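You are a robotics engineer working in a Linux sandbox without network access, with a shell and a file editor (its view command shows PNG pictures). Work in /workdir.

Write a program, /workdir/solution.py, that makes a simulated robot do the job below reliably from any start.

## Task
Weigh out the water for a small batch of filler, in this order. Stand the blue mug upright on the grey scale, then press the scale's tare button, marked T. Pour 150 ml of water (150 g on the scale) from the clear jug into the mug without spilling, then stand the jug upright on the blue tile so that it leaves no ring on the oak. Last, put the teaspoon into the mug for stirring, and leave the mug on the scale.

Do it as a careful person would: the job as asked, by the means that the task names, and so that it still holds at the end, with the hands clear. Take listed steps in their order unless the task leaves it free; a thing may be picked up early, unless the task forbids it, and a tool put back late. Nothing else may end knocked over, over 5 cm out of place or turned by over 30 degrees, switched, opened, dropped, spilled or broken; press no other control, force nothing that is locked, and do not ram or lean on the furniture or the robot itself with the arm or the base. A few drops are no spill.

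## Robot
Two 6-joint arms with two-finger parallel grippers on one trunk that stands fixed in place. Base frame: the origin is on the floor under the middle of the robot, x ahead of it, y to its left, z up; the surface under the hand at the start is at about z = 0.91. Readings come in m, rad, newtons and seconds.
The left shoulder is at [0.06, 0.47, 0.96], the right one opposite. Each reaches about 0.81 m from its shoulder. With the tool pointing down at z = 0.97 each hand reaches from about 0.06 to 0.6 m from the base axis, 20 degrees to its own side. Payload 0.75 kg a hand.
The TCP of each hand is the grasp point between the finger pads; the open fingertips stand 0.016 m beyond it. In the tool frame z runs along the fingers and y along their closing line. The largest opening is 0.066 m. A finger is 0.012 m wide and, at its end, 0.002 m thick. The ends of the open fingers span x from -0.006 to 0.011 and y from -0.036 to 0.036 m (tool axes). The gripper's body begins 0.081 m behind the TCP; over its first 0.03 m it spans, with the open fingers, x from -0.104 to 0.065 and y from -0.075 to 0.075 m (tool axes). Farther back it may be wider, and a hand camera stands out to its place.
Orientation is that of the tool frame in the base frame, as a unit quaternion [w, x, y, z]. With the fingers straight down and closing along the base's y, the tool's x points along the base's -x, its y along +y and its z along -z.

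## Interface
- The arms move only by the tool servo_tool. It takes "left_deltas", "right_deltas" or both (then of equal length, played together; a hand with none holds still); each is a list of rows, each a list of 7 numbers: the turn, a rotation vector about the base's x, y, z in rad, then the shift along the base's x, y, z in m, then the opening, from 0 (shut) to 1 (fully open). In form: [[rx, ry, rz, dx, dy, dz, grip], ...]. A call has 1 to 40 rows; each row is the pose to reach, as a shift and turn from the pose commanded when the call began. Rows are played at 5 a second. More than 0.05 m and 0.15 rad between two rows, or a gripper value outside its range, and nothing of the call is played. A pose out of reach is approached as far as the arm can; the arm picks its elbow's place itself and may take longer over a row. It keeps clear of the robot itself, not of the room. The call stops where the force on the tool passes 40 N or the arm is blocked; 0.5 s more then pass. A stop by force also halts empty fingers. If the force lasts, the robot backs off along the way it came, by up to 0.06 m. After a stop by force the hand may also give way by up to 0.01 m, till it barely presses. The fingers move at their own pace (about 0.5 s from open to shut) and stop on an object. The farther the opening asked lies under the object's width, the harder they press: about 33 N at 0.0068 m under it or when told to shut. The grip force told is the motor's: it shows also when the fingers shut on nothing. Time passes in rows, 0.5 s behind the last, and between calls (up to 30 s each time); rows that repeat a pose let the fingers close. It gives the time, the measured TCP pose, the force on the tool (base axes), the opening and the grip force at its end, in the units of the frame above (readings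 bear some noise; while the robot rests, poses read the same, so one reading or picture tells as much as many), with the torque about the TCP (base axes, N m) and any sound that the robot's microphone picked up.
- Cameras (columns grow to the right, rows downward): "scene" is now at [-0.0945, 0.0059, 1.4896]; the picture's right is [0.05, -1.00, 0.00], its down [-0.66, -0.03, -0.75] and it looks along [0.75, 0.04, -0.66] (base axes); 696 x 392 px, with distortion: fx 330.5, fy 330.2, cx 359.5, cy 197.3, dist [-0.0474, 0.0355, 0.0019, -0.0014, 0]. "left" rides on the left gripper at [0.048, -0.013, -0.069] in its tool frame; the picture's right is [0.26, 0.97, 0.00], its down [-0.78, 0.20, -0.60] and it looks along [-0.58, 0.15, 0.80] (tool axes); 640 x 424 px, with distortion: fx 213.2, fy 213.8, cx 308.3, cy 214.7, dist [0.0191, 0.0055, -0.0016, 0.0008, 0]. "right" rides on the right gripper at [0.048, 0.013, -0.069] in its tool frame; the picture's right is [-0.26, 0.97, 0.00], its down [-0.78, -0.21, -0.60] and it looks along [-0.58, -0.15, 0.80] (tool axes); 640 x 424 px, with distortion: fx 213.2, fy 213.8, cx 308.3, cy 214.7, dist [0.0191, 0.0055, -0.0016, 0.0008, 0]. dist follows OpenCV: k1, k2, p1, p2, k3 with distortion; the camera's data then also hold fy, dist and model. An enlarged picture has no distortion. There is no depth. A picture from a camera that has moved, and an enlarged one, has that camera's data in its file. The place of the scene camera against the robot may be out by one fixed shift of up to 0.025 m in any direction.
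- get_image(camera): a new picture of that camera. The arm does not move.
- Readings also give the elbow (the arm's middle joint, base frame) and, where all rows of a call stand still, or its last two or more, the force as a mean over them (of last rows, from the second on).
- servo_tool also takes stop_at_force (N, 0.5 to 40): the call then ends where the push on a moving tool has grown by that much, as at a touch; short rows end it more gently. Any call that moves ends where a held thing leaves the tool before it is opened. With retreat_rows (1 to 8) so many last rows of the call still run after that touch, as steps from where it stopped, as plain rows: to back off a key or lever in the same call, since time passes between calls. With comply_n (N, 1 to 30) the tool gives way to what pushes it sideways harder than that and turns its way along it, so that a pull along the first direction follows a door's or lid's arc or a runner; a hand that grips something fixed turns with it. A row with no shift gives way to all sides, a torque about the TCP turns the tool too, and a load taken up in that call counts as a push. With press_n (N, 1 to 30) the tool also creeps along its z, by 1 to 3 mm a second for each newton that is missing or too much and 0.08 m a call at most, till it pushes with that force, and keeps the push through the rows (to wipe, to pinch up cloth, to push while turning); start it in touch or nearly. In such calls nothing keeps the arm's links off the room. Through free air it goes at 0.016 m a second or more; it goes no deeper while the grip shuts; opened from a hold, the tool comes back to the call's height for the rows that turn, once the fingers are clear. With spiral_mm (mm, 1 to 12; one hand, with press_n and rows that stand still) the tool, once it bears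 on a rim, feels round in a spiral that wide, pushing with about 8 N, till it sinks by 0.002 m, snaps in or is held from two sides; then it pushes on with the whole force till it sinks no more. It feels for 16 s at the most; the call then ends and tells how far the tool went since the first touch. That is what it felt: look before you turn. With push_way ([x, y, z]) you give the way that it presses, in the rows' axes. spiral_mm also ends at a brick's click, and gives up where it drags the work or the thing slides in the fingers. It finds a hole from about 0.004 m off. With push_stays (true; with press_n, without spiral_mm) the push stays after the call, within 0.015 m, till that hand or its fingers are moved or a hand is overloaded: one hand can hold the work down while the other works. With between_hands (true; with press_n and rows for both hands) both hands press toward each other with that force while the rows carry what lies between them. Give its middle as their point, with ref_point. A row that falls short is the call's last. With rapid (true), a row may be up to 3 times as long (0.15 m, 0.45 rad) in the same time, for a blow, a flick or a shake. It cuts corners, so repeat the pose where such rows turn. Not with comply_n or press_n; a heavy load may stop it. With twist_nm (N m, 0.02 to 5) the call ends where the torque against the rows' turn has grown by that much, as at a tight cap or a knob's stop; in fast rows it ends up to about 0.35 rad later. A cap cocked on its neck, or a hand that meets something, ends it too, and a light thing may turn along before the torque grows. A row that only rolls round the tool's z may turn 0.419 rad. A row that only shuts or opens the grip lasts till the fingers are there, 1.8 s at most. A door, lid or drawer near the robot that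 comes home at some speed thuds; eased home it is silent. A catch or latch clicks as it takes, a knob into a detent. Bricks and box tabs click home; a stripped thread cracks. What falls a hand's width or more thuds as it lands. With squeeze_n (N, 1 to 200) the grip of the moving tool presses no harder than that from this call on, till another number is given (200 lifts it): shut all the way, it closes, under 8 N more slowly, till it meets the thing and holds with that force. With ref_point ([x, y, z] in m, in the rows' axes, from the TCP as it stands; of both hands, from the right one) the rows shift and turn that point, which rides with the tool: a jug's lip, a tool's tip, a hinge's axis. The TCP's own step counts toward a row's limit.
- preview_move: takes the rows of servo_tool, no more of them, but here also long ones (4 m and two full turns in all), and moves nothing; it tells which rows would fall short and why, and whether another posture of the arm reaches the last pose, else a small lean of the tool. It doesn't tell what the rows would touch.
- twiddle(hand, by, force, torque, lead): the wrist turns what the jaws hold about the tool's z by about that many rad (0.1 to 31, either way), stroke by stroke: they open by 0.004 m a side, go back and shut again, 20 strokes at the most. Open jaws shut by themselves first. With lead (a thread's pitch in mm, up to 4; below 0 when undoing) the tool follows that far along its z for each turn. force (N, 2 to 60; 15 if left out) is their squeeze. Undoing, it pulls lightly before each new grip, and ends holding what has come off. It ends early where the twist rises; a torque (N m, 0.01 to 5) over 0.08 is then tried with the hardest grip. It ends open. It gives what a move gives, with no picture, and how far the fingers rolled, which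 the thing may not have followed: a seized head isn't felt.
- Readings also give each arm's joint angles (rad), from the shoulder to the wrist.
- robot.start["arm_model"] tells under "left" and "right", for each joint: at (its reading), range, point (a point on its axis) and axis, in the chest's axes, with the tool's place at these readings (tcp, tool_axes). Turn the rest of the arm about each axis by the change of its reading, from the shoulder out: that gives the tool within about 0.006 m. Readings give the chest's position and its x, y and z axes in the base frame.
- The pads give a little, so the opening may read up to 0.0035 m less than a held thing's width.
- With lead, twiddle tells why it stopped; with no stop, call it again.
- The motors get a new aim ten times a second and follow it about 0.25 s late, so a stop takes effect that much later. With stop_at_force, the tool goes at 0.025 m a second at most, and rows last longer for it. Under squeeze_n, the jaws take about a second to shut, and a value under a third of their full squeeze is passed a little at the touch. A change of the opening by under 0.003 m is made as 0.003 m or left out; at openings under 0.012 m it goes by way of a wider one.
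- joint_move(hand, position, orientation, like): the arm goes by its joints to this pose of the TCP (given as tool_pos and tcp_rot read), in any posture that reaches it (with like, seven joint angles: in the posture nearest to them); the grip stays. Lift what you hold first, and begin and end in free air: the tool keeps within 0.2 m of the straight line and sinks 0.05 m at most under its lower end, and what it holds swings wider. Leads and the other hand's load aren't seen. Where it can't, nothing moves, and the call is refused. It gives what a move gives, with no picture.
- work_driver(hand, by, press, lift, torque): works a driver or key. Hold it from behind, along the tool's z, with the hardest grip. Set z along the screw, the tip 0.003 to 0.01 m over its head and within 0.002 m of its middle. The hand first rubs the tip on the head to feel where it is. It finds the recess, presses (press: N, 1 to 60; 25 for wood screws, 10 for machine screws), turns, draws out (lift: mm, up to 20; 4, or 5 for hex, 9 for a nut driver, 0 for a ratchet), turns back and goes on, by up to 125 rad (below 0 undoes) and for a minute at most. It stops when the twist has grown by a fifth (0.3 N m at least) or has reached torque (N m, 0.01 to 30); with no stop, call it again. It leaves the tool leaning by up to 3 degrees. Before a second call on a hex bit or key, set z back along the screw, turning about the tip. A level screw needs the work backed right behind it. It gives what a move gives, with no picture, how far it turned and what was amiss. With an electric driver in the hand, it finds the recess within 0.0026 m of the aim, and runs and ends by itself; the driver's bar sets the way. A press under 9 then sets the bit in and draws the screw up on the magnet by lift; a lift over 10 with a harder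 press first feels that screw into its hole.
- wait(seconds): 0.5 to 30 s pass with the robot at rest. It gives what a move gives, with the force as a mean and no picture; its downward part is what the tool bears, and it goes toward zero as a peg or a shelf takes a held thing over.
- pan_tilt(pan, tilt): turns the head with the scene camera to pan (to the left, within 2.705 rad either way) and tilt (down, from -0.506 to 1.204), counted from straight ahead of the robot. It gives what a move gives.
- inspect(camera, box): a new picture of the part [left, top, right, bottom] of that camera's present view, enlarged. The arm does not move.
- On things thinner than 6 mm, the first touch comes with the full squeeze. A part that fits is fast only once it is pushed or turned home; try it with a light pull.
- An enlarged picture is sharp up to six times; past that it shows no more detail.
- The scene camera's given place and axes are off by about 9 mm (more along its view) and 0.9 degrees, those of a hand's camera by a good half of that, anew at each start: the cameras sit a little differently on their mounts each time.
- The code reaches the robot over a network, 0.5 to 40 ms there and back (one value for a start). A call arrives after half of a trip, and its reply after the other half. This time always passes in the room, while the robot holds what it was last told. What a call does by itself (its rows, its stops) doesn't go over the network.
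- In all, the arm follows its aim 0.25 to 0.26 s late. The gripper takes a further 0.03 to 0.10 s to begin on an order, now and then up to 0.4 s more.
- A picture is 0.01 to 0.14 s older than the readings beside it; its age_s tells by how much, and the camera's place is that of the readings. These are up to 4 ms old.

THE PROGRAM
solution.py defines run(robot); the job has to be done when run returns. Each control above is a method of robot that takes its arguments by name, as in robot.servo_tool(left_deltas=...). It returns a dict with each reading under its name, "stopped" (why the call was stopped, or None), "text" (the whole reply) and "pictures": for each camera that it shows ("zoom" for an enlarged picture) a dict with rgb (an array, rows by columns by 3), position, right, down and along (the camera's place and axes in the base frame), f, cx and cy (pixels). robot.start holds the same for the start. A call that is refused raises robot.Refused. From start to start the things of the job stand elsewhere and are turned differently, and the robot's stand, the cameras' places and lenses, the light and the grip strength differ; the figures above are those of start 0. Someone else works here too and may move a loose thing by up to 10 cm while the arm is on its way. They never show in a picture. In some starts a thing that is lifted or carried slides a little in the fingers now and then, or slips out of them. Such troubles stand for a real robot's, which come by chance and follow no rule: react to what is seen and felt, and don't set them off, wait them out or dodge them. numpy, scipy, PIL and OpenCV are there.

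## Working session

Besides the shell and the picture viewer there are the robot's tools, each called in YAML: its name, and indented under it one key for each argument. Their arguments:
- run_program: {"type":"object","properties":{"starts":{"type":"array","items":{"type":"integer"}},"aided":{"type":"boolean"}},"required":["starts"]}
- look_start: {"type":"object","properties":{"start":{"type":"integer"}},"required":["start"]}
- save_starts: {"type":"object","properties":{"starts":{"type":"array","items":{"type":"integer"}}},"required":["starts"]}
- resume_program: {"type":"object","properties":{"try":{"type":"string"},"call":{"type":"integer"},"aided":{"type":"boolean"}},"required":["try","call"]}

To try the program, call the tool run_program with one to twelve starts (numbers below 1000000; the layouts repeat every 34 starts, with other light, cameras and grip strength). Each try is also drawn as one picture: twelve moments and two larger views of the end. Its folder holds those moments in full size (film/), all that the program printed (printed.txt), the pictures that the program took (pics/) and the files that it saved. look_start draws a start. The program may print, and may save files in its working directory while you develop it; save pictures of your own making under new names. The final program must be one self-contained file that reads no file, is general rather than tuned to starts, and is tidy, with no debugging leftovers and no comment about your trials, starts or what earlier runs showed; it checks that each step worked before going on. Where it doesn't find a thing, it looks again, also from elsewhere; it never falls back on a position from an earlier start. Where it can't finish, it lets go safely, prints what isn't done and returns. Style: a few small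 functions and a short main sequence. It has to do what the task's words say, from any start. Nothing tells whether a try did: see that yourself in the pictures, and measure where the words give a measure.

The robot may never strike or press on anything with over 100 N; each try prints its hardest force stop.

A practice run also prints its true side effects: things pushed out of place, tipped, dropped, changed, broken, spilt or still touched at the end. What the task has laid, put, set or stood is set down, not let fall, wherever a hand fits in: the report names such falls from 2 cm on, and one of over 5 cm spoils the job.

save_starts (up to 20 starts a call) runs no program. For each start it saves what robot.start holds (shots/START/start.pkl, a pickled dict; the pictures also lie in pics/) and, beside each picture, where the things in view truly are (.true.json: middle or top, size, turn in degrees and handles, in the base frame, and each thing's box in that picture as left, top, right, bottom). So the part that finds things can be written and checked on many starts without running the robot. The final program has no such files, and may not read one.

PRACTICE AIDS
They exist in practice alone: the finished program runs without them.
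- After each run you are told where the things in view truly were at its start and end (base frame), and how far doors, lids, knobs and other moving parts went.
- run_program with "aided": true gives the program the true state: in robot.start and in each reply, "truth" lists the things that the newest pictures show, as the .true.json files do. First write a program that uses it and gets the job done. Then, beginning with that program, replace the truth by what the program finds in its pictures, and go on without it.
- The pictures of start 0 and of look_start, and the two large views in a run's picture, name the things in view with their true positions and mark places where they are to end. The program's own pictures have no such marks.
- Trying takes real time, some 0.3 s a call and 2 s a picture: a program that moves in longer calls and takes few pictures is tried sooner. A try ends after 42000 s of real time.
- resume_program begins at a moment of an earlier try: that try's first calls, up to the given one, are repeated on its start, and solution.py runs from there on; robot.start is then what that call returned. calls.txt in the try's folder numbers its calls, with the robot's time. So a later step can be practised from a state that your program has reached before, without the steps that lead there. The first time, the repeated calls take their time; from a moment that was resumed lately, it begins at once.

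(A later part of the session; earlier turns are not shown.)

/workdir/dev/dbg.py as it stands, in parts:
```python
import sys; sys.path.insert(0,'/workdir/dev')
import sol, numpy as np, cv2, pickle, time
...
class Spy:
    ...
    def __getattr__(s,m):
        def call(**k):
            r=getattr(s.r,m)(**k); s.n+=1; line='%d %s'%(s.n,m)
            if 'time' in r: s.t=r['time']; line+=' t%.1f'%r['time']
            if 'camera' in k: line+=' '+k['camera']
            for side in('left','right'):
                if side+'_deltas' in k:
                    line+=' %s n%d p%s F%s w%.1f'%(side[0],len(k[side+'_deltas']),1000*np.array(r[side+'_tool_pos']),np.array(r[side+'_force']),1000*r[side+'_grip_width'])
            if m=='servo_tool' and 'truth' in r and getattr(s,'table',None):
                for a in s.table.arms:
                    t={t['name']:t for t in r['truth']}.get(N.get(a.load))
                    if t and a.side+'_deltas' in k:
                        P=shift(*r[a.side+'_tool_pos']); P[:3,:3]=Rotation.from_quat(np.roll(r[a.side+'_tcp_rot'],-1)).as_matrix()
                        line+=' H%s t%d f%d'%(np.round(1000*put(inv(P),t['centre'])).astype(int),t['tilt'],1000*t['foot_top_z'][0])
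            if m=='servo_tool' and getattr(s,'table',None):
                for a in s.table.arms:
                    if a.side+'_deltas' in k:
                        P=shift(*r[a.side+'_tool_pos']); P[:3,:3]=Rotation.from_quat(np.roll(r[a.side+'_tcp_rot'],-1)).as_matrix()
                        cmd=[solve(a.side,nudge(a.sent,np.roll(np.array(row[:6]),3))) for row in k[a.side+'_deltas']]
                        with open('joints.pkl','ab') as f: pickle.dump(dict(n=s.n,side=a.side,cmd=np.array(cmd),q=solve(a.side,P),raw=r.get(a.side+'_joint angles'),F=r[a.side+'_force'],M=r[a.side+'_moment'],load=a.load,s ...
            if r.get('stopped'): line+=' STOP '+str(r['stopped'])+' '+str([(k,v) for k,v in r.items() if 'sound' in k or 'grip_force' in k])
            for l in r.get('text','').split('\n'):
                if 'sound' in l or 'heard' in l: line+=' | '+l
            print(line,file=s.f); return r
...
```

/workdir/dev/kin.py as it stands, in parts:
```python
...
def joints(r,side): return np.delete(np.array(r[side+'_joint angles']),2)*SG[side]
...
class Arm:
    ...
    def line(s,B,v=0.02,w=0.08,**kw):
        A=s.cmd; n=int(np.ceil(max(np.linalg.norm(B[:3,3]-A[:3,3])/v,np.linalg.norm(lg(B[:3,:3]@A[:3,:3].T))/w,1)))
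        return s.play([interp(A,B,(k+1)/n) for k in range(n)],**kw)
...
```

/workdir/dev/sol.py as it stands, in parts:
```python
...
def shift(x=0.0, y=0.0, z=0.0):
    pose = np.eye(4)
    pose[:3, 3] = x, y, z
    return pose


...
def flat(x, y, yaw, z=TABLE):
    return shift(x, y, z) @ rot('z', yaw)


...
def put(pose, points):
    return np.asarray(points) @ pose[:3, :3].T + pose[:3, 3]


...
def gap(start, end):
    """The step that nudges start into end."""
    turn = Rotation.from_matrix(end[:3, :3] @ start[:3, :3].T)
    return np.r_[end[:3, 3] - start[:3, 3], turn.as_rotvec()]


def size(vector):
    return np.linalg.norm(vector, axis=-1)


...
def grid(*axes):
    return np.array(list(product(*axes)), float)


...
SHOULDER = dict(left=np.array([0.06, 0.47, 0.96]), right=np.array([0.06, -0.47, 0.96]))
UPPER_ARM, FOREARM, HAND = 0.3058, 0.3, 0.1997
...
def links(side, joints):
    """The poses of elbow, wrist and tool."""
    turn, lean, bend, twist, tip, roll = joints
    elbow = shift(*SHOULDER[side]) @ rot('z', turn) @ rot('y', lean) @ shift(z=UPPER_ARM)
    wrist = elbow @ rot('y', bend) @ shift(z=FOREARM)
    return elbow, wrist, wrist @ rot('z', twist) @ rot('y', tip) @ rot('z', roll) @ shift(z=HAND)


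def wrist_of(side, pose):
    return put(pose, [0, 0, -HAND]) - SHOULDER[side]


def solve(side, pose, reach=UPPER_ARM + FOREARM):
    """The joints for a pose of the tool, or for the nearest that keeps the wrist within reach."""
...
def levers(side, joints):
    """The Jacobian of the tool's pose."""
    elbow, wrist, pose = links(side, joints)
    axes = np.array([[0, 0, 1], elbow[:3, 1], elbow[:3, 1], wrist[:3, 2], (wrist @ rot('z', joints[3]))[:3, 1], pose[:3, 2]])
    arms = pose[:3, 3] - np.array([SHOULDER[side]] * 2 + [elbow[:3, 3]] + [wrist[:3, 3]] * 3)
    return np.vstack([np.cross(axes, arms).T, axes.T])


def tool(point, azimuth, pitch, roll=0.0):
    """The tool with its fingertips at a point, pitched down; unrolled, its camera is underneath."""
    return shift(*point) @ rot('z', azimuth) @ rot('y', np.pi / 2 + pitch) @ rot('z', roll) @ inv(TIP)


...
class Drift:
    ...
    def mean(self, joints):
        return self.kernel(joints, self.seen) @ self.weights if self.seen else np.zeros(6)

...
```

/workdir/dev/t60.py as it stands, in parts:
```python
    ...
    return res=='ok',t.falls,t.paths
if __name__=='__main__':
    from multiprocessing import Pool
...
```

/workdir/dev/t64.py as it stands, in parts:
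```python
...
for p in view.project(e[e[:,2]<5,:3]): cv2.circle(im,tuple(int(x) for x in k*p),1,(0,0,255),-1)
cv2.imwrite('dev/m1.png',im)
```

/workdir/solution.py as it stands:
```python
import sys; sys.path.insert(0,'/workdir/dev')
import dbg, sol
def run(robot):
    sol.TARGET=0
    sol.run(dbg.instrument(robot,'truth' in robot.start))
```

View /workdir/runs/048_start10/film.png

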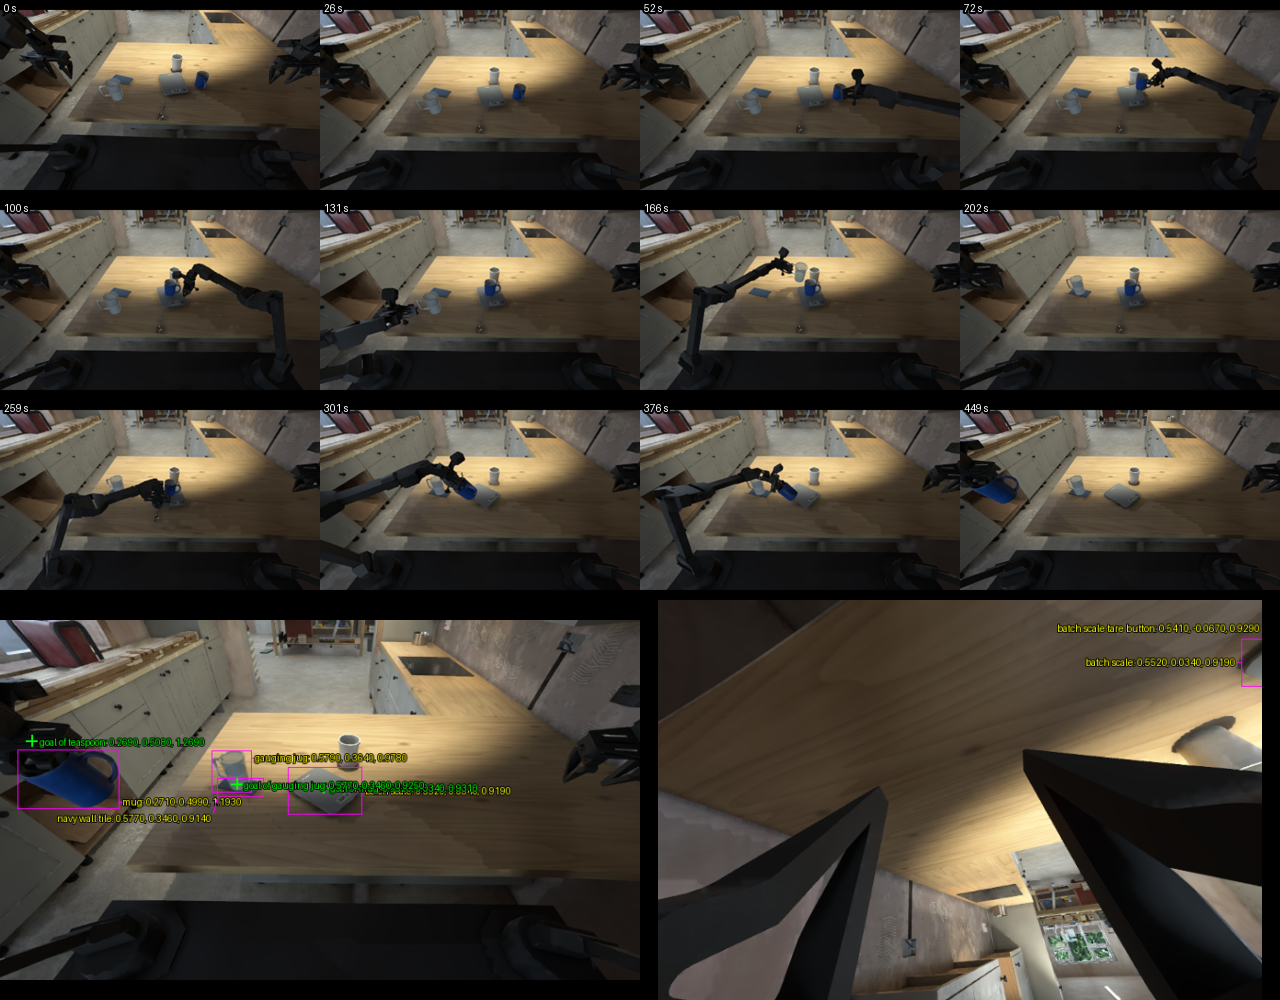

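```bash
cd /workdir; cat > dev/t67.py <<'E'
import sys; sys.path.insert(0,'/workdir/dev')
from sol import *
import pickle
import matplotlib; matplotlib.use('Agg'); import matplotlib.pyplot as plt
def load(run):
    R=[]
    with open('/workdir/runs/%s/joints.pkl'%run,'rb') as f:
        while True:
            try: R.append(pickle.load(f))
            except EOFError: return R
if __name__=='__main__':
  runs=sys.argv[1:]; fig,ax=plt.subplots(len(runs)*2,3,figsize=(15,3.0*2*len(runs)))
  for i,run in enumerate(runs):
    R=[r for r in load(run) if r['side']=='left' and not r['stop']]
    q=np.array([r['q'] for r in R]); lag=np.array([r['cmd'][-1]-r['q'] for r in R]); L=np.array([r['load'] in('jug','mug') for r in R])
    tau=np.array([levers('left',r['q']).T@np.r_[r['F'],r['M']] for r in R])
    out=np.array([size(wrist_of('left',links('left',x)[2])[:2]) for x in q])
    dq=np.r_[np.zeros((1,6)),np.diff(q,axis=0)]
    for k,j in enumerate((0,1,2)):
        ax[2*i,k].scatter(tau[:,j],lag[:,j],c=np.where(L,'r','b'),s=8); ax[2*i,k].set_title('%s j%d lag vs tau'%(run,j)); ax[2*i,k].grid()
        ax[2*i+1,k].scatter(out,lag[:,j],c=np.where(dq[:,j]>0.003,'g',np.where(dq[:,j]<-0.003,'m','0.7')),s=np.where(L,30,8)); ax[2*i+1,k].set_title('lag vs reach'); ax[2*i+1,k].grid()
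  plt.tight_layout(); plt.savefig('dev/m1.png',dpi=75)
E
python -c "import matplotlib" && python dev/t67.py 048_start10 048_start46 048_start87
```

```text
Traceback (most recent call last):
  File "<string>", line 1, in <module>
    import matplotlib
ModuleNotFoundError: No module named 'matplotlib'
```

```bash
cd /workdir; cat > dev/plot.py <<'E'
import numpy as np, cv2
def scatter(x,y,c,title,xl=None,yl=None,W=440,H=270,r=2):
    im=np.full((H,W,3),255,np.uint8); xl=xl or (min(x),max(x)); yl=yl or (min(y),max(y))
    X=lambda v:int(40+(v-xl[0])/(xl[1]-xl[0])*(W-50)); Y=lambda v:int(H-20-(v-yl[0])/(yl[1]-yl[0])*(H-40))
    for v in np.linspace(*xl,5): cv2.line(im,(X(v),20),(X(v),H-20),(220,220,220)); cv2.putText(im,'%.3g'%v,(X(v)-14,H-6),0,0.35,(0,0,0))
    for v in np.linspace(*yl,5): cv2.line(im,(40,Y(v)),(W-10,Y(v)),(220,220,220)); cv2.putText(im,'%.3g'%v,(0,Y(v)+3),0,0.35,(0,0,0))
    for k,(a,b,cc) in enumerate(zip(x,y,c)): cv2.circle(im,(X(a),Y(b)),int(r if np.isscalar(r) else r[k]),tuple(map(int,cc)),1 if not np.isscalar(r) and r[k]>2 else -1)
    cv2.putText(im,title,(45,14),0,0.45,(0,0,0)); return im
E
cat > dev/t67.py <<'E'
import sys; sys.path.insert(0,'/workdir/dev')
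from sol import *
import pickle
from plot import scatter
def load(run):
    R=[]
    with open('/workdir/runs/%s/joints.pkl'%run,'rb') as f:
        while True:
            try: R.append(pickle.load(f))
            except EOFError: return R
if __name__=='__main__':
  runs=sys.argv[1:]; rows=[]
  for i,run in enumerate(runs):
    R=[r for r in load(run) if r['side']=='left' and not r['stop']]
    q=np.array([r['q'] for r in R]); lag=np.array([r['cmd'][-1]-r['q'] for r in R]); L=np.array([r['load'] in('jug','mug') for r in R])
    tau=np.array([levers('left',r['q']).T@np.r_[r['F'],r['M']] for r in R])
    out=np.array([size(wrist_of('left',links('left',x)[2])[:2]) for x in q])
    dq=np.r_[np.zeros((1,6)),np.diff(q,axis=0)]
    row=[scatter(tau[:,1],lag[:,1],[(0,0,255) if l else (255,0,0) for l in L],run+' j1 lag vs tau',(-8,8),(-.1,.1),W=380)]
    for j in (0,1,2):
        row.append(scatter(out,lag[:,j],[(0,160,0) if d>0.003 else (255,0,255) if d<-0.003 else (170,170,170) for d in dq[:,j]],'j%d lag vs reach'%j,(0,.6),(-.08,.08),W=380,r=np.where(L,4,2)))
    rows.append(np.hstack(row))
  cv2.imwrite('dev/m1.png',np.vstack(rows))
E
python dev/t67.py 048_start10 048_start46 048_start87
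```

```text
(no output)
```

View /workdir/dev/m1.png

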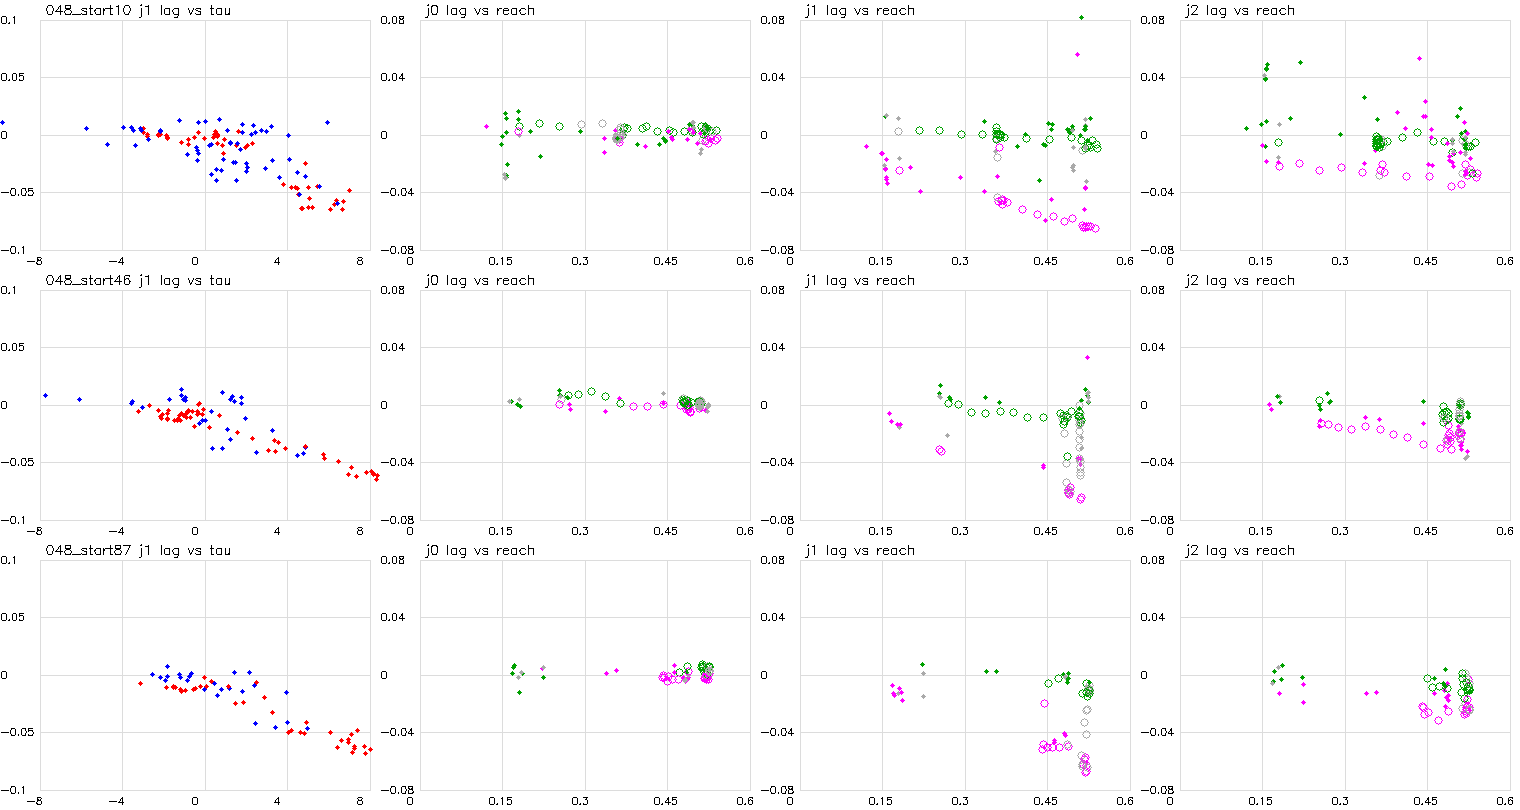

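```bash
cd /workdir; cat > dev/t68.py <<'E'
import sys; sys.path.insert(0,'/workdir/dev')
from t67 import *
from scipy.optimize import least_squares
np.set_printoptions(precision=4,suppress=True,linewidth=200)
def samples(run,side,j):
    R=[r for r in load(run) if r['side']==side]; S=[]
    for a,b in zip(R,R[1:]):
        if a['stop'] or b['stop'] or b['F'][2]>14: continue
        c=np.r_[a['cmd'][-1,j],b['cmd'][:,j]]; d=np.diff(c); mv=b['q'][j]-a['q'][j]; s=np.sign(mv)
        if abs(mv)<0.004: continue
        if len(d)>3:
            if not (np.all(s*d[-4:]>0) and s*d[-4:].sum()>(0.06 if j==1 else 0.03)): continue
        elif not np.all(s*d>=-1e-4): continue
        if abs(d[-1])>0.06: continue
        el,wr,P=links(side,b['q']); L=levers(side,b['q']); 
        out=rot('z',b['q'][0])[:3,0]
        xs=[(p[:3,3]-SHOULDER[side])@out for p in (el,wr)]
        S.append(dict(s=s,lag=c[-1]-b['q'][j],xe=xs[0],xw=xs[1],lev=-L[2,j],W=WEIGHT.get(b['load'],0),load=b['load'],P=P,L=L,q=b['q'],d=d[-1]))
    return S
if __name__=='__main__':
  runs=sys.argv[1:]
  for j in range(6):
    for run in runs:
      for side in('left','right'):
        S=samples(run,side,j)
        if len(S)<12: continue
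        s,lag,lev,W,xe,xw=[np.array([x[k] for x in S]) for k in('s','lag','lev','W','xe','xw')]
        A=np.c_[np.ones(len(s)),lev,W*lev,s,s*abs(lev),s*W*abs(lev)] if j else np.c_[np.ones(len(s)),s]
        x=least_squares(lambda x:np.r_[A@x-lag,0.01*x],np.zeros(A.shape[1]),loss='soft_l1',f_scale=0.002).x
        print(j,run,side[0],len(s),x,'res %.4f'%np.median(abs(A@x-lag)))
E
python dev/t68.py 048_start10 048_start46 048_start87
```

```text
0 048_start10 l 52 [0.0007 0.0025] res 0.0020
0 048_start10 r 21 [-0.0008  0.0042] res 0.0021
0 048_start46 l 44 [0.0008 0.0025] res 0.0017
0 048_start46 r 16 [-0.0176  0.0216] res 0.0020
0 048_start87 l 41 [0.0017 0.003 ] res 0.0015
0 048_start87 r 30 [0.0076 0.005 ] res 0.0058
1 048_start10 l 62 [ 0.0083 -0.054  -0.0021  0.0112  0.025  -0.0003] res 0.0017
1 048_start10 r 21 [ 0.0104 -0.0486 -0.0036  0.0053  0.0301 -0.0001] res 0.0012
1 048_start46 l 38 [-0.0035 -0.0247 -0.0065  0.0102  0.0191  0.0015] res 0.0018
1 048_start46 r 26 [-0.0184  0.0032 -0.0016  0.0226 -0.0006 -0.0021] res 0.0038
1 048_start87 l 24 [ 0.0093 -0.0551 -0.0034  0.0003  0.0333  0.0011] res 0.0019
1 048_start87 r 38 [-0.0065  0.0006 -0.0037  0.0005  0.0517 -0.0034] res 0.0025
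2 048_start10 l 66 [-0.0049 -0.0017 -0.0061  0.0189 -0.0214  0.0003] res 0.0033
2 048_start10 r 38 [ 0.0051 -0.0427 -0.0036  0.0108 -0.0094  0.0018] res 0.0027
2 048_start46 l 52 [ 0.0048 -0.0538  0.0034  0.0049  0.0125 -0.0015] res 0.0025
2 048_start46 r 62 [-0.0596  0.1786 -0.0277 -0.0055  0.0311  0.0003] res 0.0047
2 048_start87 l 37 [-0.0112  0.0081 -0.0057  0.0083 -0.007   0.0017] res 0.0023
2 048_start87 r 57 [-0.0097  0.0109 -0.0202 -0.0056  0.0492 -0.0119] res 0.0064
3 048_start10 l 53 [-0.0017 -0.0128  0.0675  0.0027  0.018  -0.0173] res 0.0072
3 048_start10 r 30 [-0.0025  0.1425 -0.0176  0.004  -0.0793  0.0214] res 0.0025
3 048_start46 l 66 [ 0.0011  0.0624  0.0227 -0.0008  0.0707  0.0026] res 0.0072
3 048_start46 r 53 [-0.037  -0.8336 -0.3702 -0.0284  0.7224  0.4774] res 0.0072
3 048_start87 l 38 [-0.0133  0.0983 -0.0071  0.0016  0.0142 -0.001 ] res 0.0050
3 048_start87 r 39 [-0.0123 -0.1562  0.1272 -0.0019  0.3379 -0.1042] res 0.0062
4 048_start10 l 70 [-0.0006  0.0722 -0.0159  0.0049 -0.0296  0.0043] res 0.0034
4 048_start10 r 39 [ 0.0013  0.0421 -0.0146  0.0019  0.0254  0.0055] res 0.0039
4 048_start46 l 60 [ 0.0006  0.0583 -0.008   0.0004  0.0231  0.0033] res 0.0028
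4 048_start46 r 59 [-0.0005  0.0357 -0.0142  0.002   0.0258 -0.0066] res 0.0036
4 048_start87 l 39 [-0.0011  0.0323 -0.0069  0.0044 -0.0201  0.0135] res 0.0021
4 048_start87 r 59 [-0.0015 -0.0244  0.0825  0.0087 -0.0244 -0.0037] res 0.0090
5 048_start10 l 66 [-0.015 -0.     0.    -0.007  0.     0.   ] res 0.0135
5 048_start10 r 33 [ 0.0049  0.      0.     -0.0024  0.      0.    ] res 0.0062
5 048_start46 l 60 [-0.0026  0.      0.      0.0026  0.      0.    ] res 0.0065
5 048_start46 r 59 [0.007  0.     0.     0.0047 0.     0.    ] res 0.0112
5 048_start87 l 32 [0.0079 0.     0.     0.002  0.     0.    ] res 0.0072
5 048_start87 r 46 [0.0146 0.     0.     0.0052 0.     0.    ] res 0.0095
```

```bash
cd /workdir; cat > dev/test_fric.py <<'E'
import sys; sys.path.insert(0,'/workdir/dev')
import pickle
from sol import *
def run(robot):
    def pose(r,side):
        P=shift(*r[side+'_tool_pos']); P[:3,:3]=Rotation.from_quat(np.roll(r[side+'_tcp_rot'],-1)).as_matrix(); return P
    sides=('left','right'); sent={s:pose(robot.start,s) for s in sides}; now={s:solve(s,sent[s]) for s in sides}; out=[]
    def go(q,tag):
        n=int(max(np.abs(q[s]-now[s]).max() for s in sides)/0.04)+2; assert n<=40
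        rows={}
        for s in sides:
            Ps=[links(s,x)[2] for x in np.linspace(now[s],q[s],n+1)[1:]]
            rows[s+'_deltas']=[np.r_[np.roll(gap(sent[s],P),3),1].tolist() for P in Ps]; sent[s]=Ps[-1]; now[s]=q[s]
        r=robot.servo_tool(**rows)
        for s in sides:
            out.append(dict(side=s,tag=tag,cmd=q[s],q=solve(s,pose(r,s)),F=r[s+'_force'],M=r[s+'_moment'],stop=r['stopped']))
            if r['stopped']: sent[s]=pose(r,s); now[s]=solve(s,sent[s])
    d=np.array([0.05,0.06,-0.07,0.06,0.06,0.06])
    for reach,pitch,yaw in((0.3,1.2,0),(0.42,1.0,0.5),(0.52,0.9,0),(0.62,0.7,0.4),(0.71,0.45,0.1),(0.45,0.3,0.6)):
        q={}
        for s,k in zip(sides,(-1,1)):
            q[s]=solve(s,tool(put(flat(*SHOULDER[s][:2],0.25*k),[reach,0,0.21]),0.25*k+k*yaw,pitch))
        go({s:q[s]-d for s in sides},0); go({s:q[s]+d for s in sides},1); go({s:q[s]-d for s in sides},-1)
    pickle.dump(out,open('fric.pkl','wb'))
E
cp dev/test_fric.py solution.py
```

```text
(no output)
```

run_program:
  starts: [0,1,2,3,4,5,6,7,8,9,10,11]
  aided: true

```text
start 0: the program ran to its end; ended at 46 s after 18 calls; force stops 0; side effects: none; picture: runs/049_start0/film.png
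truly, at the start (base frame, m): mug middle [0.447, -0.3, 0.957], turned 163.0 degrees; batch scale middle [0.541, -0.045, 0.919], turned 100.0 degrees; batch scale tare button middle [0.616, 0.024, 0.929], slid to -0.0 (shut 0.0, open 0.002); gauging jug middle [0.391, 0.188, 0.97], turned -172.0 degrees; navy wall tile middle [0.629, 0.229, 0.914], turned 17.0 degrees; teaspoon middle [0.321, -0.019, 0.917], turned 156.0 degrees
truly, at the end (base frame, m): mug middle [0.447, -0.3, 0.957], turned 163.0 degrees; batch scale middle [0.541, -0.045, 0.919], turned 100.0 degrees; batch scale tare button middle [0.616, 0.024, 0.929], slid to -0.0 (shut 0.0, open 0.002); gauging jug middle [0.391, 0.188, 0.97], turned -172.0 degrees; navy wall tile middle [0.629, 0.229, 0.914], turned 17.0 degrees; teaspoon middle [0.321, -0.019, 0.917], turned 156.0 degrees; filler powder pot middle [0.73, -0.142, 0.965], turned 90.0 degrees
truly, parts that move: batch scale tare button slides from 0 (shut) to 2 (open) mm: -0 at the start, -0 to -0 on the way, -0 at the end

start 1: the program ran to its end; ended at 49 s after 18 calls; force stops 0; side effects: none; picture: runs/049_start1/film.png
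truly, at the start (base frame, m): mug middle [0.743, -0.348, 0.957], turned -58.0 degrees; batch scale middle [0.65, -0.108, 0.919], turned -82.0 degrees; batch scale tare button middle [0.573, -0.175, 0.929], slid to -0.0 (shut 0.0, open 0.002); gauging jug middle [0.474, 0.128, 0.97], turned 154.0 degrees; navy wall tile middle [0.739, 0.156, 0.914], turned -83.0 degrees; teaspoon middle [0.442, -0.229, 0.917], turned -125.0 degrees
truly, at the end (base frame, m): mug middle [0.743, -0.348, 0.957], turned -58.0 degrees; batch scale middle [0.65, -0.108, 0.919], turned -82.0 degrees; batch scale tare button middle [0.573, -0.175, 0.929], slid to -0.0 (shut 0.0, open 0.002); gauging jug middle [0.474, 0.128, 0.97], turned 154.0 degrees; navy wall tile middle [0.739, 0.156, 0.914], turned -83.0 degrees; teaspoon middle [0.442, -0.229, 0.917], turned -125.0 degrees; filler powder pot middle [0.842, -0.2, 0.965], turned 90.0 degrees
truly, parts that move: batch scale tare button slides from 0 (shut) to 2 (open) mm: -0 at the start, -0 to -0 on the way, -0 at the end

start 2: the program ran to its end; ended at 49 s after 18 calls; force stops 0; side effects: none; picture: runs/049_start2/film.png
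truly, at the start (base frame, m): mug middle [0.417, -0.119, 0.957], turned 1.0 degrees; batch scale middle [0.541, 0.096, 0.919], turned -172.0 degrees; batch scale tare button middle [0.474, 0.173, 0.929], slid to -0.0 (shut 0.0, open 0.002); gauging jug middle [0.413, 0.383, 0.97], turned 120.0 degrees; navy wall tile middle [0.629, 0.314, 0.914], turned -140.0 degrees; teaspoon middle [0.284, 0.074, 0.917], turned -68.0 degrees
truly, at the end (base frame, m): mug middle [0.417, -0.119, 0.957], turned 1.0 degrees; batch scale middle [0.541, 0.096, 0.919], turned -172.0 degrees; batch scale tare button middle [0.474, 0.173, 0.929], slid to -0.0 (shut 0.0, open 0.002); gauging jug middle [0.413, 0.383, 0.97], turned 120.0 degrees; navy wall tile middle [0.629, 0.314, 0.914], turned -140.0 degrees; teaspoon middle [0.284, 0.074, 0.917], turned -68.0 degrees
truly, parts that move: batch scale tare button slides from 0 (shut) to 2 (open) mm: -0 at the start, -0 to -0 on the way, -0 at the end

start 3: the program ran to its end; ended at 46 s after 18 calls; force stops 0; side effects: none; picture: runs/049_start3/film.png
truly, at the start (base frame, m): mug middle [0.486, -0.212, 0.957], turned -142.0 degrees; batch scale middle [0.58, 0.006, 0.919], turned -90.0 degrees; batch scale tare button middle [0.494, -0.049, 0.929], slid to -0.0 (shut 0.0, open 0.002); gauging jug middle [0.425, 0.194, 0.97], turned -123.0 degrees; navy wall tile middle [0.682, 0.252, 0.914], turned -96.0 degrees; teaspoon middle [0.344, -0.086, 0.917], turned -54.0 degrees
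truly, at the end (base frame, m): mug middle [0.486, -0.212, 0.957], turned -142.0 degrees; batch scale middle [0.58, 0.006, 0.919], turned -90.0 degrees; batch scale tare button middle [0.494, -0.049, 0.929], slid to -0.0 (shut 0.0, open 0.002); gauging jug middle [0.425, 0.194, 0.97], turned -123.0 degrees; navy wall tile middle [0.682, 0.252, 0.914], turned -96.0 degrees; teaspoon middle [0.344, -0.086, 0.917], turned -54.0 degrees
truly, parts that move: batch scale tare button slides from 0 (shut) to 2 (open) mm: -0 at the start, -0 to -0 on the way, -0 at the end

start 4: the program ran to its end; ended at 46 s after 18 calls; force stops 0; side effects: none; picture: runs/049_start4/film.png
truly, at the start (base frame, m): mug middle [0.605, -0.237, 0.957], turned 90.0 degrees; batch scale middle [0.647, -0.011, 0.919], turned -6.0 degrees; gauging jug middle [0.513, 0.315, 0.97], turned 152.0 degrees; navy wall tile middle [0.719, 0.349, 0.914], turned -38.0 degrees; teaspoon middle [0.448, 0.069, 0.917], turned -69.0 degrees
truly, at the end (base frame, m): mug middle [0.605, -0.237, 0.957], turned 90.0 degrees; batch scale middle [0.647, -0.011, 0.919], turned -6.0 degrees; gauging jug middle [0.513, 0.315, 0.97], turned 152.0 degrees; navy wall tile middle [0.719, 0.349, 0.914], turned -38.0 degrees; teaspoon middle [0.448, 0.069, 0.917], turned -69.0 degrees

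start 5: the program ran to its end; ended at 46 s after 18 calls; force stops 0; side effects: none; picture: runs/049_start5/film.png
truly, at the start (base frame, m): mug middle [0.39, -0.19, 0.957], turned -171.0 degrees; batch scale middle [0.58, 0.011, 0.919], turned -90.0 degrees; batch scale tare button middle [0.494, -0.044, 0.929], slid to -0.0 (shut 0.0, open 0.002); gauging jug middle [0.534, 0.182, 0.97], turned -129.0 degrees; navy wall tile middle [0.66, 0.335, 0.914], turned -172.0 degrees; teaspoon middle [0.364, -0.053, 0.917], turned 51.0 degrees
truly, at the end (base frame, m): mug middle [0.39, -0.19, 0.957], turned -171.0 degrees; batch scale middle [0.58, 0.011, 0.919], turned -90.0 degrees; batch scale tare button middle [0.494, -0.044, 0.929], slid to -0.0 (shut 0.0, open 0.002); gauging jug middle [0.534, 0.182, 0.97], turned -129.0 degrees; navy wall tile middle [0.66, 0.335, 0.914], turned -172.0 degrees; teaspoon middle [0.364, -0.053, 0.917], turned 51.0 degrees
truly, parts that move: batch scale tare button slides from 0 (shut) to 2 (open) mm: -0 at the start, -0 to -0 on the way, -0 at the end

start 6: the program ran to its end; ended at 48 s after 18 calls; force stops 0; side effects: none; picture: runs/049_start6/film.png
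truly, at the start (base frame, m): mug middle [0.309, -0.169, 0.957], turned 173.0 degrees; batch scale middle [0.455, 0.1, 0.919], turned -90.0 degrees; batch scale tare button middle [0.369, 0.045, 0.929], slid to -0.0 (shut 0.0, open 0.002); gauging jug middle [0.3, 0.328, 0.97], turned -46.0 degrees; navy wall tile middle [0.543, 0.265, 0.914], turned -170.0 degrees; teaspoon middle [0.3, 0.103, 0.917], turned 76.0 degrees
truly, at the end (base frame, m): mug middle [0.309, -0.169, 0.957], turned 173.0 degrees; batch scale middle [0.455, 0.1, 0.919], turned -90.0 degrees; batch scale tare button middle [0.369, 0.045, 0.929], slid to -0.0 (shut 0.0, open 0.002); gauging jug middle [0.3, 0.328, 0.97], turned -46.0 degrees; navy wall tile middle [0.543, 0.265, 0.914], turned -170.0 degrees; teaspoon middle [0.3, 0.103, 0.917], turned 76.0 degrees; filler powder pot middle [0.655, 0.0, 0.965], turned 90.0 degrees
truly, parts that move: batch scale tare button slides from 0 (shut) to 2 (open) mm: -0 at the start, -0 to -0 on the way, -0 at the end

start 7: the program ran to its end; ended at 46 s after 18 calls; force stops 0; side effects: none; picture: runs/049_start7/film.png
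truly, at the start (base frame, m): mug middle [0.484, -0.277, 0.957], turned -44.0 degrees; batch scale middle [0.537, -0.001, 0.919], turned -89.0 degrees; batch scale tare button middle [0.452, -0.058, 0.929], slid to -0.0 (shut 0.0, open 0.002); gauging jug middle [0.372, 0.188, 0.97], turned 155.0 degrees; navy wall tile middle [0.603, 0.272, 0.914], turned 38.0 degrees; teaspoon middle [0.335, 0.042, 0.917], turned 97.0 degrees
truly, at the end (base frame, m): mug middle [0.484, -0.277, 0.957], turned -44.0 degrees; batch scale middle [0.537, -0.001, 0.919], turned -89.0 degrees; batch scale tare button middle [0.452, -0.058, 0.929], slid to -0.0 (shut 0.0, open 0.002); gauging jug middle [0.372, 0.188, 0.97], turned 155.0 degrees; navy wall tile middle [0.603, 0.272, 0.914], turned 38.0 degrees; teaspoon middle [0.335, 0.042, 0.917], turned 97.0 degrees; filler powder pot middle [0.73, -0.077, 0.965], turned 90.0 degrees
truly, parts that move: batch scale tare button slides from 0 (shut) to 2 (open) mm: -0 at the start, -0 to -0 on the way, -0 at the end

start 8: the program ran to its end; ended at 46 s after 18 calls; force stops 0; side effects: none; picture: runs/049_start8/film.png
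truly, at the start (base frame, m): mug middle [0.496, -0.168, 0.957], turned 86.0 degrees; batch scale middle [0.63, 0.006, 0.919], turned -90.0 degrees; batch scale tare button middle [0.544, -0.049, 0.929], slid to -0.0 (shut 0.0, open 0.002); gauging jug middle [0.462, 0.188, 0.97], turned 52.0 degrees; navy wall tile middle [0.673, 0.277, 0.914], turned -18.0 degrees; teaspoon middle [0.39, -0.03, 0.917], turned 78.0 degrees
truly, at the end (base frame, m): mug middle [0.496, -0.168, 0.957], turned 86.0 degrees; batch scale middle [0.63, 0.006, 0.919], turned -90.0 degrees; batch scale tare button middle [0.544, -0.049, 0.929], slid to -0.0 (shut 0.0, open 0.002); gauging jug middle [0.462, 0.188, 0.97], turned 52.0 degrees; navy wall tile middle [0.673, 0.277, 0.914], turned -18.0 degrees; teaspoon middle [0.39, -0.03, 0.917], turned 78.0 degrees
truly, parts that move: batch scale tare button slides from 0 (shut) to 2 (open) mm: -0 at the start, -0 to -0 on the way, -0 at the end

start 9: the program ran to its end; ended at 48 s after 18 calls; force stops 0; side effects: none; picture: runs/049_start9/film.png
truly, at the start (base frame, m): mug middle [0.566, -0.098, 0.957], turned 1.0 degrees; batch scale middle [0.555, 0.09, 0.919], turned -158.0 degrees; batch scale tare button middle [0.472, 0.149, 0.929], slid to -0.0 (shut 0.0, open 0.002); gauging jug middle [0.38, 0.384, 0.97], turned 88.0 degrees; navy wall tile middle [0.682, 0.332, 0.914], turned -4.0 degrees; teaspoon middle [0.316, 0.06, 0.917], turned 145.0 degrees
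truly, at the end (base frame, m): mug middle [0.566, -0.098, 0.957], turned 1.0 degrees; batch scale middle [0.555, 0.09, 0.919], turned -158.0 degrees; batch scale tare button middle [0.472, 0.149, 0.929], slid to -0.0 (shut 0.0, open 0.002); gauging jug middle [0.38, 0.384, 0.97], turned 88.0 degrees; navy wall tile middle [0.682, 0.332, 0.914], turned -4.0 degrees; teaspoon middle [0.316, 0.06, 0.917], turned 145.0 degrees; filler powder pot middle [0.73, 0.046, 0.965], turned 90.0 degrees
truly, parts that move: batch scale tare button slides from 0 (shut) to 2 (open) mm: -0 at the start, -0 to -0 on the way, -0 at the end

start 10: the program ran to its end; ended at 46 s after 18 calls; force stops 0; side effects: none; picture: runs/049_start10/film.png
truly, at the start (base frame, m): mug middle [0.521, -0.221, 0.957], turned -173.0 degrees; batch scale middle [0.542, -0.028, 0.919], turned -77.0 degrees; batch scale tare button middle [0.471, -0.101, 0.929], slid to -0.0 (shut 0.0, open 0.002); gauging jug middle [0.4, 0.346, 0.97], turned 105.0 degrees; navy wall tile middle [0.577, 0.346, 0.914], turned 73.0 degrees; teaspoon middle [0.306, 0.04, 0.917], turned 175.0 degrees
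truly, at the end (base frame, m): mug middle [0.521, -0.221, 0.957], turned -173.0 degrees; batch scale middle [0.542, -0.028, 0.919], turned -77.0 degrees; batch scale tare button middle [0.471, -0.101, 0.929], slid to -0.0 (shut 0.0, open 0.002); gauging jug middle [0.4, 0.346, 0.97], turned 105.0 degrees; navy wall tile middle [0.577, 0.346, 0.914], turned 73.0 degrees; teaspoon middle [0.306, 0.04, 0.917], turned 175.0 degrees
truly, parts that move: batch scale tare button slides from 0 (shut) to 2 (open) mm: -0 at the start, -0 to -0 on the way, -0 at the end

start 11: the program ran to its end; ended at 49 s after 18 calls; force stops 0; side effects: none; picture: runs/049_start11/film.png
truly, at the start (base frame, m): mug middle [0.475, -0.155, 0.957], turned -171.0 degrees; batch scale middle [0.568, 0.038, 0.919], turned 106.0 degrees; batch scale tare button middle [0.636, 0.114, 0.929], slid to -0.0 (shut 0.0, open 0.002); gauging jug middle [0.381, 0.263, 0.97], turned 55.0 degrees; navy wall tile middle [0.695, 0.281, 0.914], turned -87.0 degrees; teaspoon middle [0.345, -0.004, 0.917], turned 123.0 degrees
truly, at the end (base frame, m): mug middle [0.475, -0.155, 0.957], turned -171.0 degrees; batch scale middle [0.568, 0.038, 0.919], turned 106.0 degrees; batch scale tare button middle [0.636, 0.114, 0.929], slid to -0.0 (shut 0.0, open 0.002); gauging jug middle [0.381, 0.263, 0.97], turned 55.0 degrees; navy wall tile middle [0.695, 0.281, 0.914], turned -87.0 degrees; teaspoon middle [0.345, -0.004, 0.917], turned 123.0 degrees
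truly, parts that move: batch scale tare button slides from 0 (shut) to 2 (open) mm: -0 at the start, -0 to -0 on the way, -0 at the end
```

```bash
cd /workdir; cat > dev/t69.py <<'E'
import sys; sys.path.insert(0,'/workdir/dev')
from sol import *
import pickle
np.set_printoptions(precision=0,suppress=True,linewidth=220)
A=[];lev=[]
for s in range(12):
    R=pickle.load(open('/workdir/runs/049_start%d/fric.pkl'%s,'rb'))
    for side in('left','right'):
        up=[r for r in R if r['side']==side and r['tag']==1]; dn=[r for r in R if r['side']==side and r['tag']==-1]
        a=np.array([r['cmd']-r['q'] for r in up]); b=np.array([r['cmd']-r['q'] for r in dn])
        f=(a-b)/2*[1,1,-1,1,1,1]; m=(a+b)/2; A.append((f,m)); 
        Q=[(r['q']+t['q'])/2 for r,t in zip(up,dn)]
        print(s,side[0],'f1',1000*f[:,1],'m1',1000*m[:,1],'f2',1000*f[:,2],'m2',1000*m[:,2],'fmean',1000*f.mean(0))
A=np.array(A); np.set_printoptions(precision=1)
print('lev',[(-1000*levers('right',q)[2]).round().tolist() for q in Q]); print('elbow x',[round(1000*UPPER_ARM*np.sin(q[1])) for q in Q])
print('friction mean\n',1000*A[:,0].mean(0),'\nstd\n',1000*A[:,0].std(0),'\nsag mean\n',1000*A[:,1].mean(0),'\nstd\n',1000*A[:,1].std(0))
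E
python dev/t69.py
```

```text
0 l f1 [15. 15. 21. 26. 25. 16.] m1 [ -3.  -8. -11. -14. -18. -10.] f2 [12.  9. 13. 18. 15. 12.] m2 [ -5. -10. -15. -22. -22. -10.] fmean [ 1. 20. 13.  6.  7.  1.]
0 r f1 [13. 17. 21. 22. 25. 16.] m1 [ -3.  -7. -14. -14. -19. -10.] f2 [ 8.  8. 12.  9. 10.  8.] m2 [ -4. -11.  -8. -20. -21.  -9.] fmean [ 2. 19.  9.  5.  6.  1.]
1 l f1 [11. 13. 20. 22. 21. 14.] m1 [ -0. -10.  -8. -18. -21. -12.] f2 [ 5.  5. 12. 12.  5.  7.] m2 [ -5.  -7. -23. -14. -15.  -7.] fmean [ 2. 17.  8.  5.  4.  2.]
1 r f1 [12. 15. 19. 18. 25. 13.] m1 [ -3.  -6. -17. -21. -19.  -5.] f2 [ 7.  5.  7.  3. 10.  6.] m2 [ -1.  -9.  -3.  -7. -23.  -9.] fmean [ 3. 17.  6.  5.  4.  3.]
2 l f1 [11. 18. 19. 20. 22. 15.] m1 [  8. -13.  -3. -14. -14. -14.] f2 [ 4. 11. 10.  6.  8.  8.] m2 [ -5.   8. -17. -13. -21.   1.] fmean [ 3. 18.  8.  3.  4.  5.]
2 r f1 [10. 16. 16. 27. 26. 13.] m1 [  0. -12. -11. -19. -21.  -9.] f2 [10. 10.  9. 21. 18.  7.] m2 [ -7.  -4. -12. -13. -18. -10.] fmean [ 2. 18. 13.  7.  8. -1.]
3 l f1 [12. 13. 21. 16. 31. 16.] m1 [ -3.  -5. -10. -23. -18.  -9.] f2 [11.  7. 14.  4. 28. 12.] m2 [ -3.  -7. -15.  -1. -20. -10.] fmean [ 2. 18. 13.  6.  7.  2.]
3 r f1 [14. 15. 24. 21. 23. 14.] m1 [  2.  -5. -12. -18. -16.  -8.] f2 [10. 11. 17.  9. 12. 11.] m2 [ -7. -14. -12. -11. -28. -10.] fmean [ 2. 19. 12.  5.  6.  2.]
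4 l f1 [10. 15. 22. 19. 28. 13.] m1 [ -2.  -9. -10. -16. -20.  -7.] f2 [ 7.  9. 15.  6. 25.  9.] m2 [ -2.  -9. -15. -18. -17. -11.] fmean [ 3. 18. 12.  7.  6.  1.]
4 r f1 [10. 17. 15. 27. 22. 13.] m1 [  0. -11. -13.  -8. -24.  -6.] f2 [12. 15.  5. 24.  7.  8.] m2 [ -7.  -5.  -9. -30. -12. -10.] fmean [ 3. 17. 12.  5.  7.  2.]
5 l f1 [12. 12. 19. 24. 18. 13.] m1 [  1.  -8. -13. -23. -21. -12.] f2 [10.  8. 15. 18.  2.  9.] m2 [ -9.  -5. -10.  -9. -17. -11.] fmean [ 2. 16. 10.  5.  4.  2.]
5 r f1 [13. 12. 16. 26. 23. 16.] m1 [ -1.  -6. -11. -15. -19. -15.] f2 [12.  5.  5. 20. 10.  9.] m2 [ -7. -16. -15. -18. -20.  -2.] fmean [ 2. 18. 10.  6.  6.  1.]
6 l f1 [ 9. 16. 13. 21. 22. 14.] m1 [  3.  -9.  -4. -19.  -5. -15.] f2 [ 9.  5. -3.  9. 10.  4.] m2 [  0.   0. -17.  -8. -36.   3.] fmean [ 4. 16.  6.  3.  4.  6.]
6 r f1 [17. 19. 20. 25. 27. 15.] m1 [ -4.  -6. -11. -13. -18. -10.] f2 [ 9.  9. 14. 13. 17. 10.] m2 [ -4. -14. -14. -27. -28. -11.] fmean [ 1. 20. 12.  8.  8.  0.]
7 l f1 [12. 15. 17. 21. 22. 12.] m1 [ -6. -13. -10. -25. -16. -14.] f2 [11. 11.  6. 10. 10.  7.] m2 [ -0.  -2. -13.   1. -30. -10.] fmean [ 1. 17.  9.  4.  4.  3.]
7 r f1 [15. 19. 22. 25. 21. 19.] m1 [ -2.  -8. -10. -13. -20. -15.] f2 [11. 12. 16. 13.  4. 15.] m2 [ -9.  -9. -19. -25. -19.  -6.] fmean [ 2. 20. 12.  7.  6. -1.]
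8 l f1 [12. 15. 25. 25. 23. 16.] m1 [ -1. -11. -13. -13. -18.  -9.] f2 [ 7. 11. 16. 14.  4.  4.] m2 [ -4.  -8. -14. -24. -25.  -8.] fmean [ 3. 19.  9.  4.  7.  4.]
8 r f1 [14. 18. 19. 25. 25. 18.] m1 [ -2. -11. -13. -19. -19.  -7.] f2 [11.  8.  7. 16.  9. 13.] m2 [ -5.  -5. -11. -12. -20.  -6.] fmean [ 2. 20. 11.  5.  7.  4.]
9 l f1 [12. 14. 19. 18. 20. 14.] m1 [  1. -10.  -0. -19. -19. -13.] f2 [ 9.  7. 13.  3.  3.  6.] m2 [  4.  -0. -19.  -2. -12.   4.] fmean [ 3. 16.  7.  5.  6.  3.]
9 r f1 [14. 18. 21. 22. 27. 15.] m1 [ -1.  -8. -12. -16. -24. -14.] f2 [ 9.  8.  9.  6. 11.  8.] m2 [ -7. -12. -11. -20. -18.  -4.] fmean [ 1. 19.  8.  7.  5.  2.]
10 l f1 [14. 18. 19. 22. 24. 16.] m1 [ -0. -10. -13. -19. -23. -13.] f2 [10. 13. 11. 10. 11. 11.] m2 [ -7.  -8. -11. -15. -18. -10.] fmean [ 2. 19. 11.  6.  4.  1.]
10 r f1 [13. 15. 17. 25. 25. 16.] m1 [ -3. -11. -10. -18. -21.  -9.] f2 [ 7.  7.  7. 16. 11. 11.] m2 [ -4.  -7. -14. -14. -17.  -9.] fmean [ 2. 19. 10.  6.  5.  2.]
11 l f1 [10. 12. 18. 21. 28. 14.] m1 [ -3. -11.  -9. -22. -15. -16.] f2 [ 9.  3. 11.  6. 18. 10.] m2 [  9.   4.  -7.   1. -21.   8.] fmean [ 3. 17. 10.  4.  4.  4.]
11 r f1 [17. 17. 18. 23. 21. 14.] m1 [  3.  -5.  -7. -15. -18. -13.] f2 [17. 16. 12. 17. 10.  7.] m2 [ -7. -13. -22. -22. -26.  -2.] fmean [ 2. 18. 13.  6.  9.  1.]
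lev [[-0.0, 295.0, 365.0, 0.0, 72.0, -0.0], [-0.0, 409.0, 380.0, -68.0, 79.0, -0.0], [-0.0, 512.0, 420.0, 1.0, 122.0, 0.0], [-0.0, 608.0, 426.0, -78.0, 119.0, 0.0], [-0.0, 700.0, 474.0, -25.0, 172.0, -0.0], [-0.0, 409.0, 391.0, -154.0, -26.0, 0.0]]
elbow x [-70, 28, 92, 182, 225, 18]
friction mean
 [[ 1.7 12.6  9.3  5.4  5.7  2.2]
 [ 2.6 15.6  8.9  5.7  5.   2.1]
 [ 1.9 19.2 10.6  6.2  5.7  1.5]
 [ 2.1 22.6 11.7  4.9  6.5  2.9]
 [ 1.7 23.9 11.2  5.5  5.9  0.7]
 [ 3.2 14.8  8.9  4.5  6.   3.3]] 
std
 [[2.6 2.1 2.7 2.7 2.2 3.4]
 [1.5 2.  3.1 1.9 2.9 2.5]
 [1.6 2.7 4.5 2.4 3.3 2.9]
 [1.3 3.  5.9 2.4 4.5 2.8]
 [1.  2.9 6.3 4.1 4.3 4.1]
 [1.9 1.6 2.7 2.5 3.1 3.5]] 
sag mean
 [[ -5.7  -0.8  -4.1   5.7  -2.3  -4.5]
 [ -3.   -8.9  -6.8   3.7  -3.   -2.2]
 [ -3.6 -10.2 -13.5   7.1   5.3  -6.5]
 [ -2.3 -17.3 -14.3   4.1   3.2  -2.3]
 [ -2.2 -18.6 -21.    6.8  10.3  -6. ]
 [ -3.4 -11.1  -6.2  -0.3  -9.3  -0.7]] 
std
 [[ 8.6  2.7  4.1  8.7  4.7  9.3]
 [ 8.1  2.4  5.6 10.7  9.9  8.6]
 [ 5.2  3.7  4.6  9.7  4.5  9.1]
 [ 5.   4.   8.6 11.9  9.7 10.6]
 [ 4.4  3.8  5.5 18.5  5.6 17.8]
 [ 7.8  3.2  5.2  6.4 13.3  6.4]]
```

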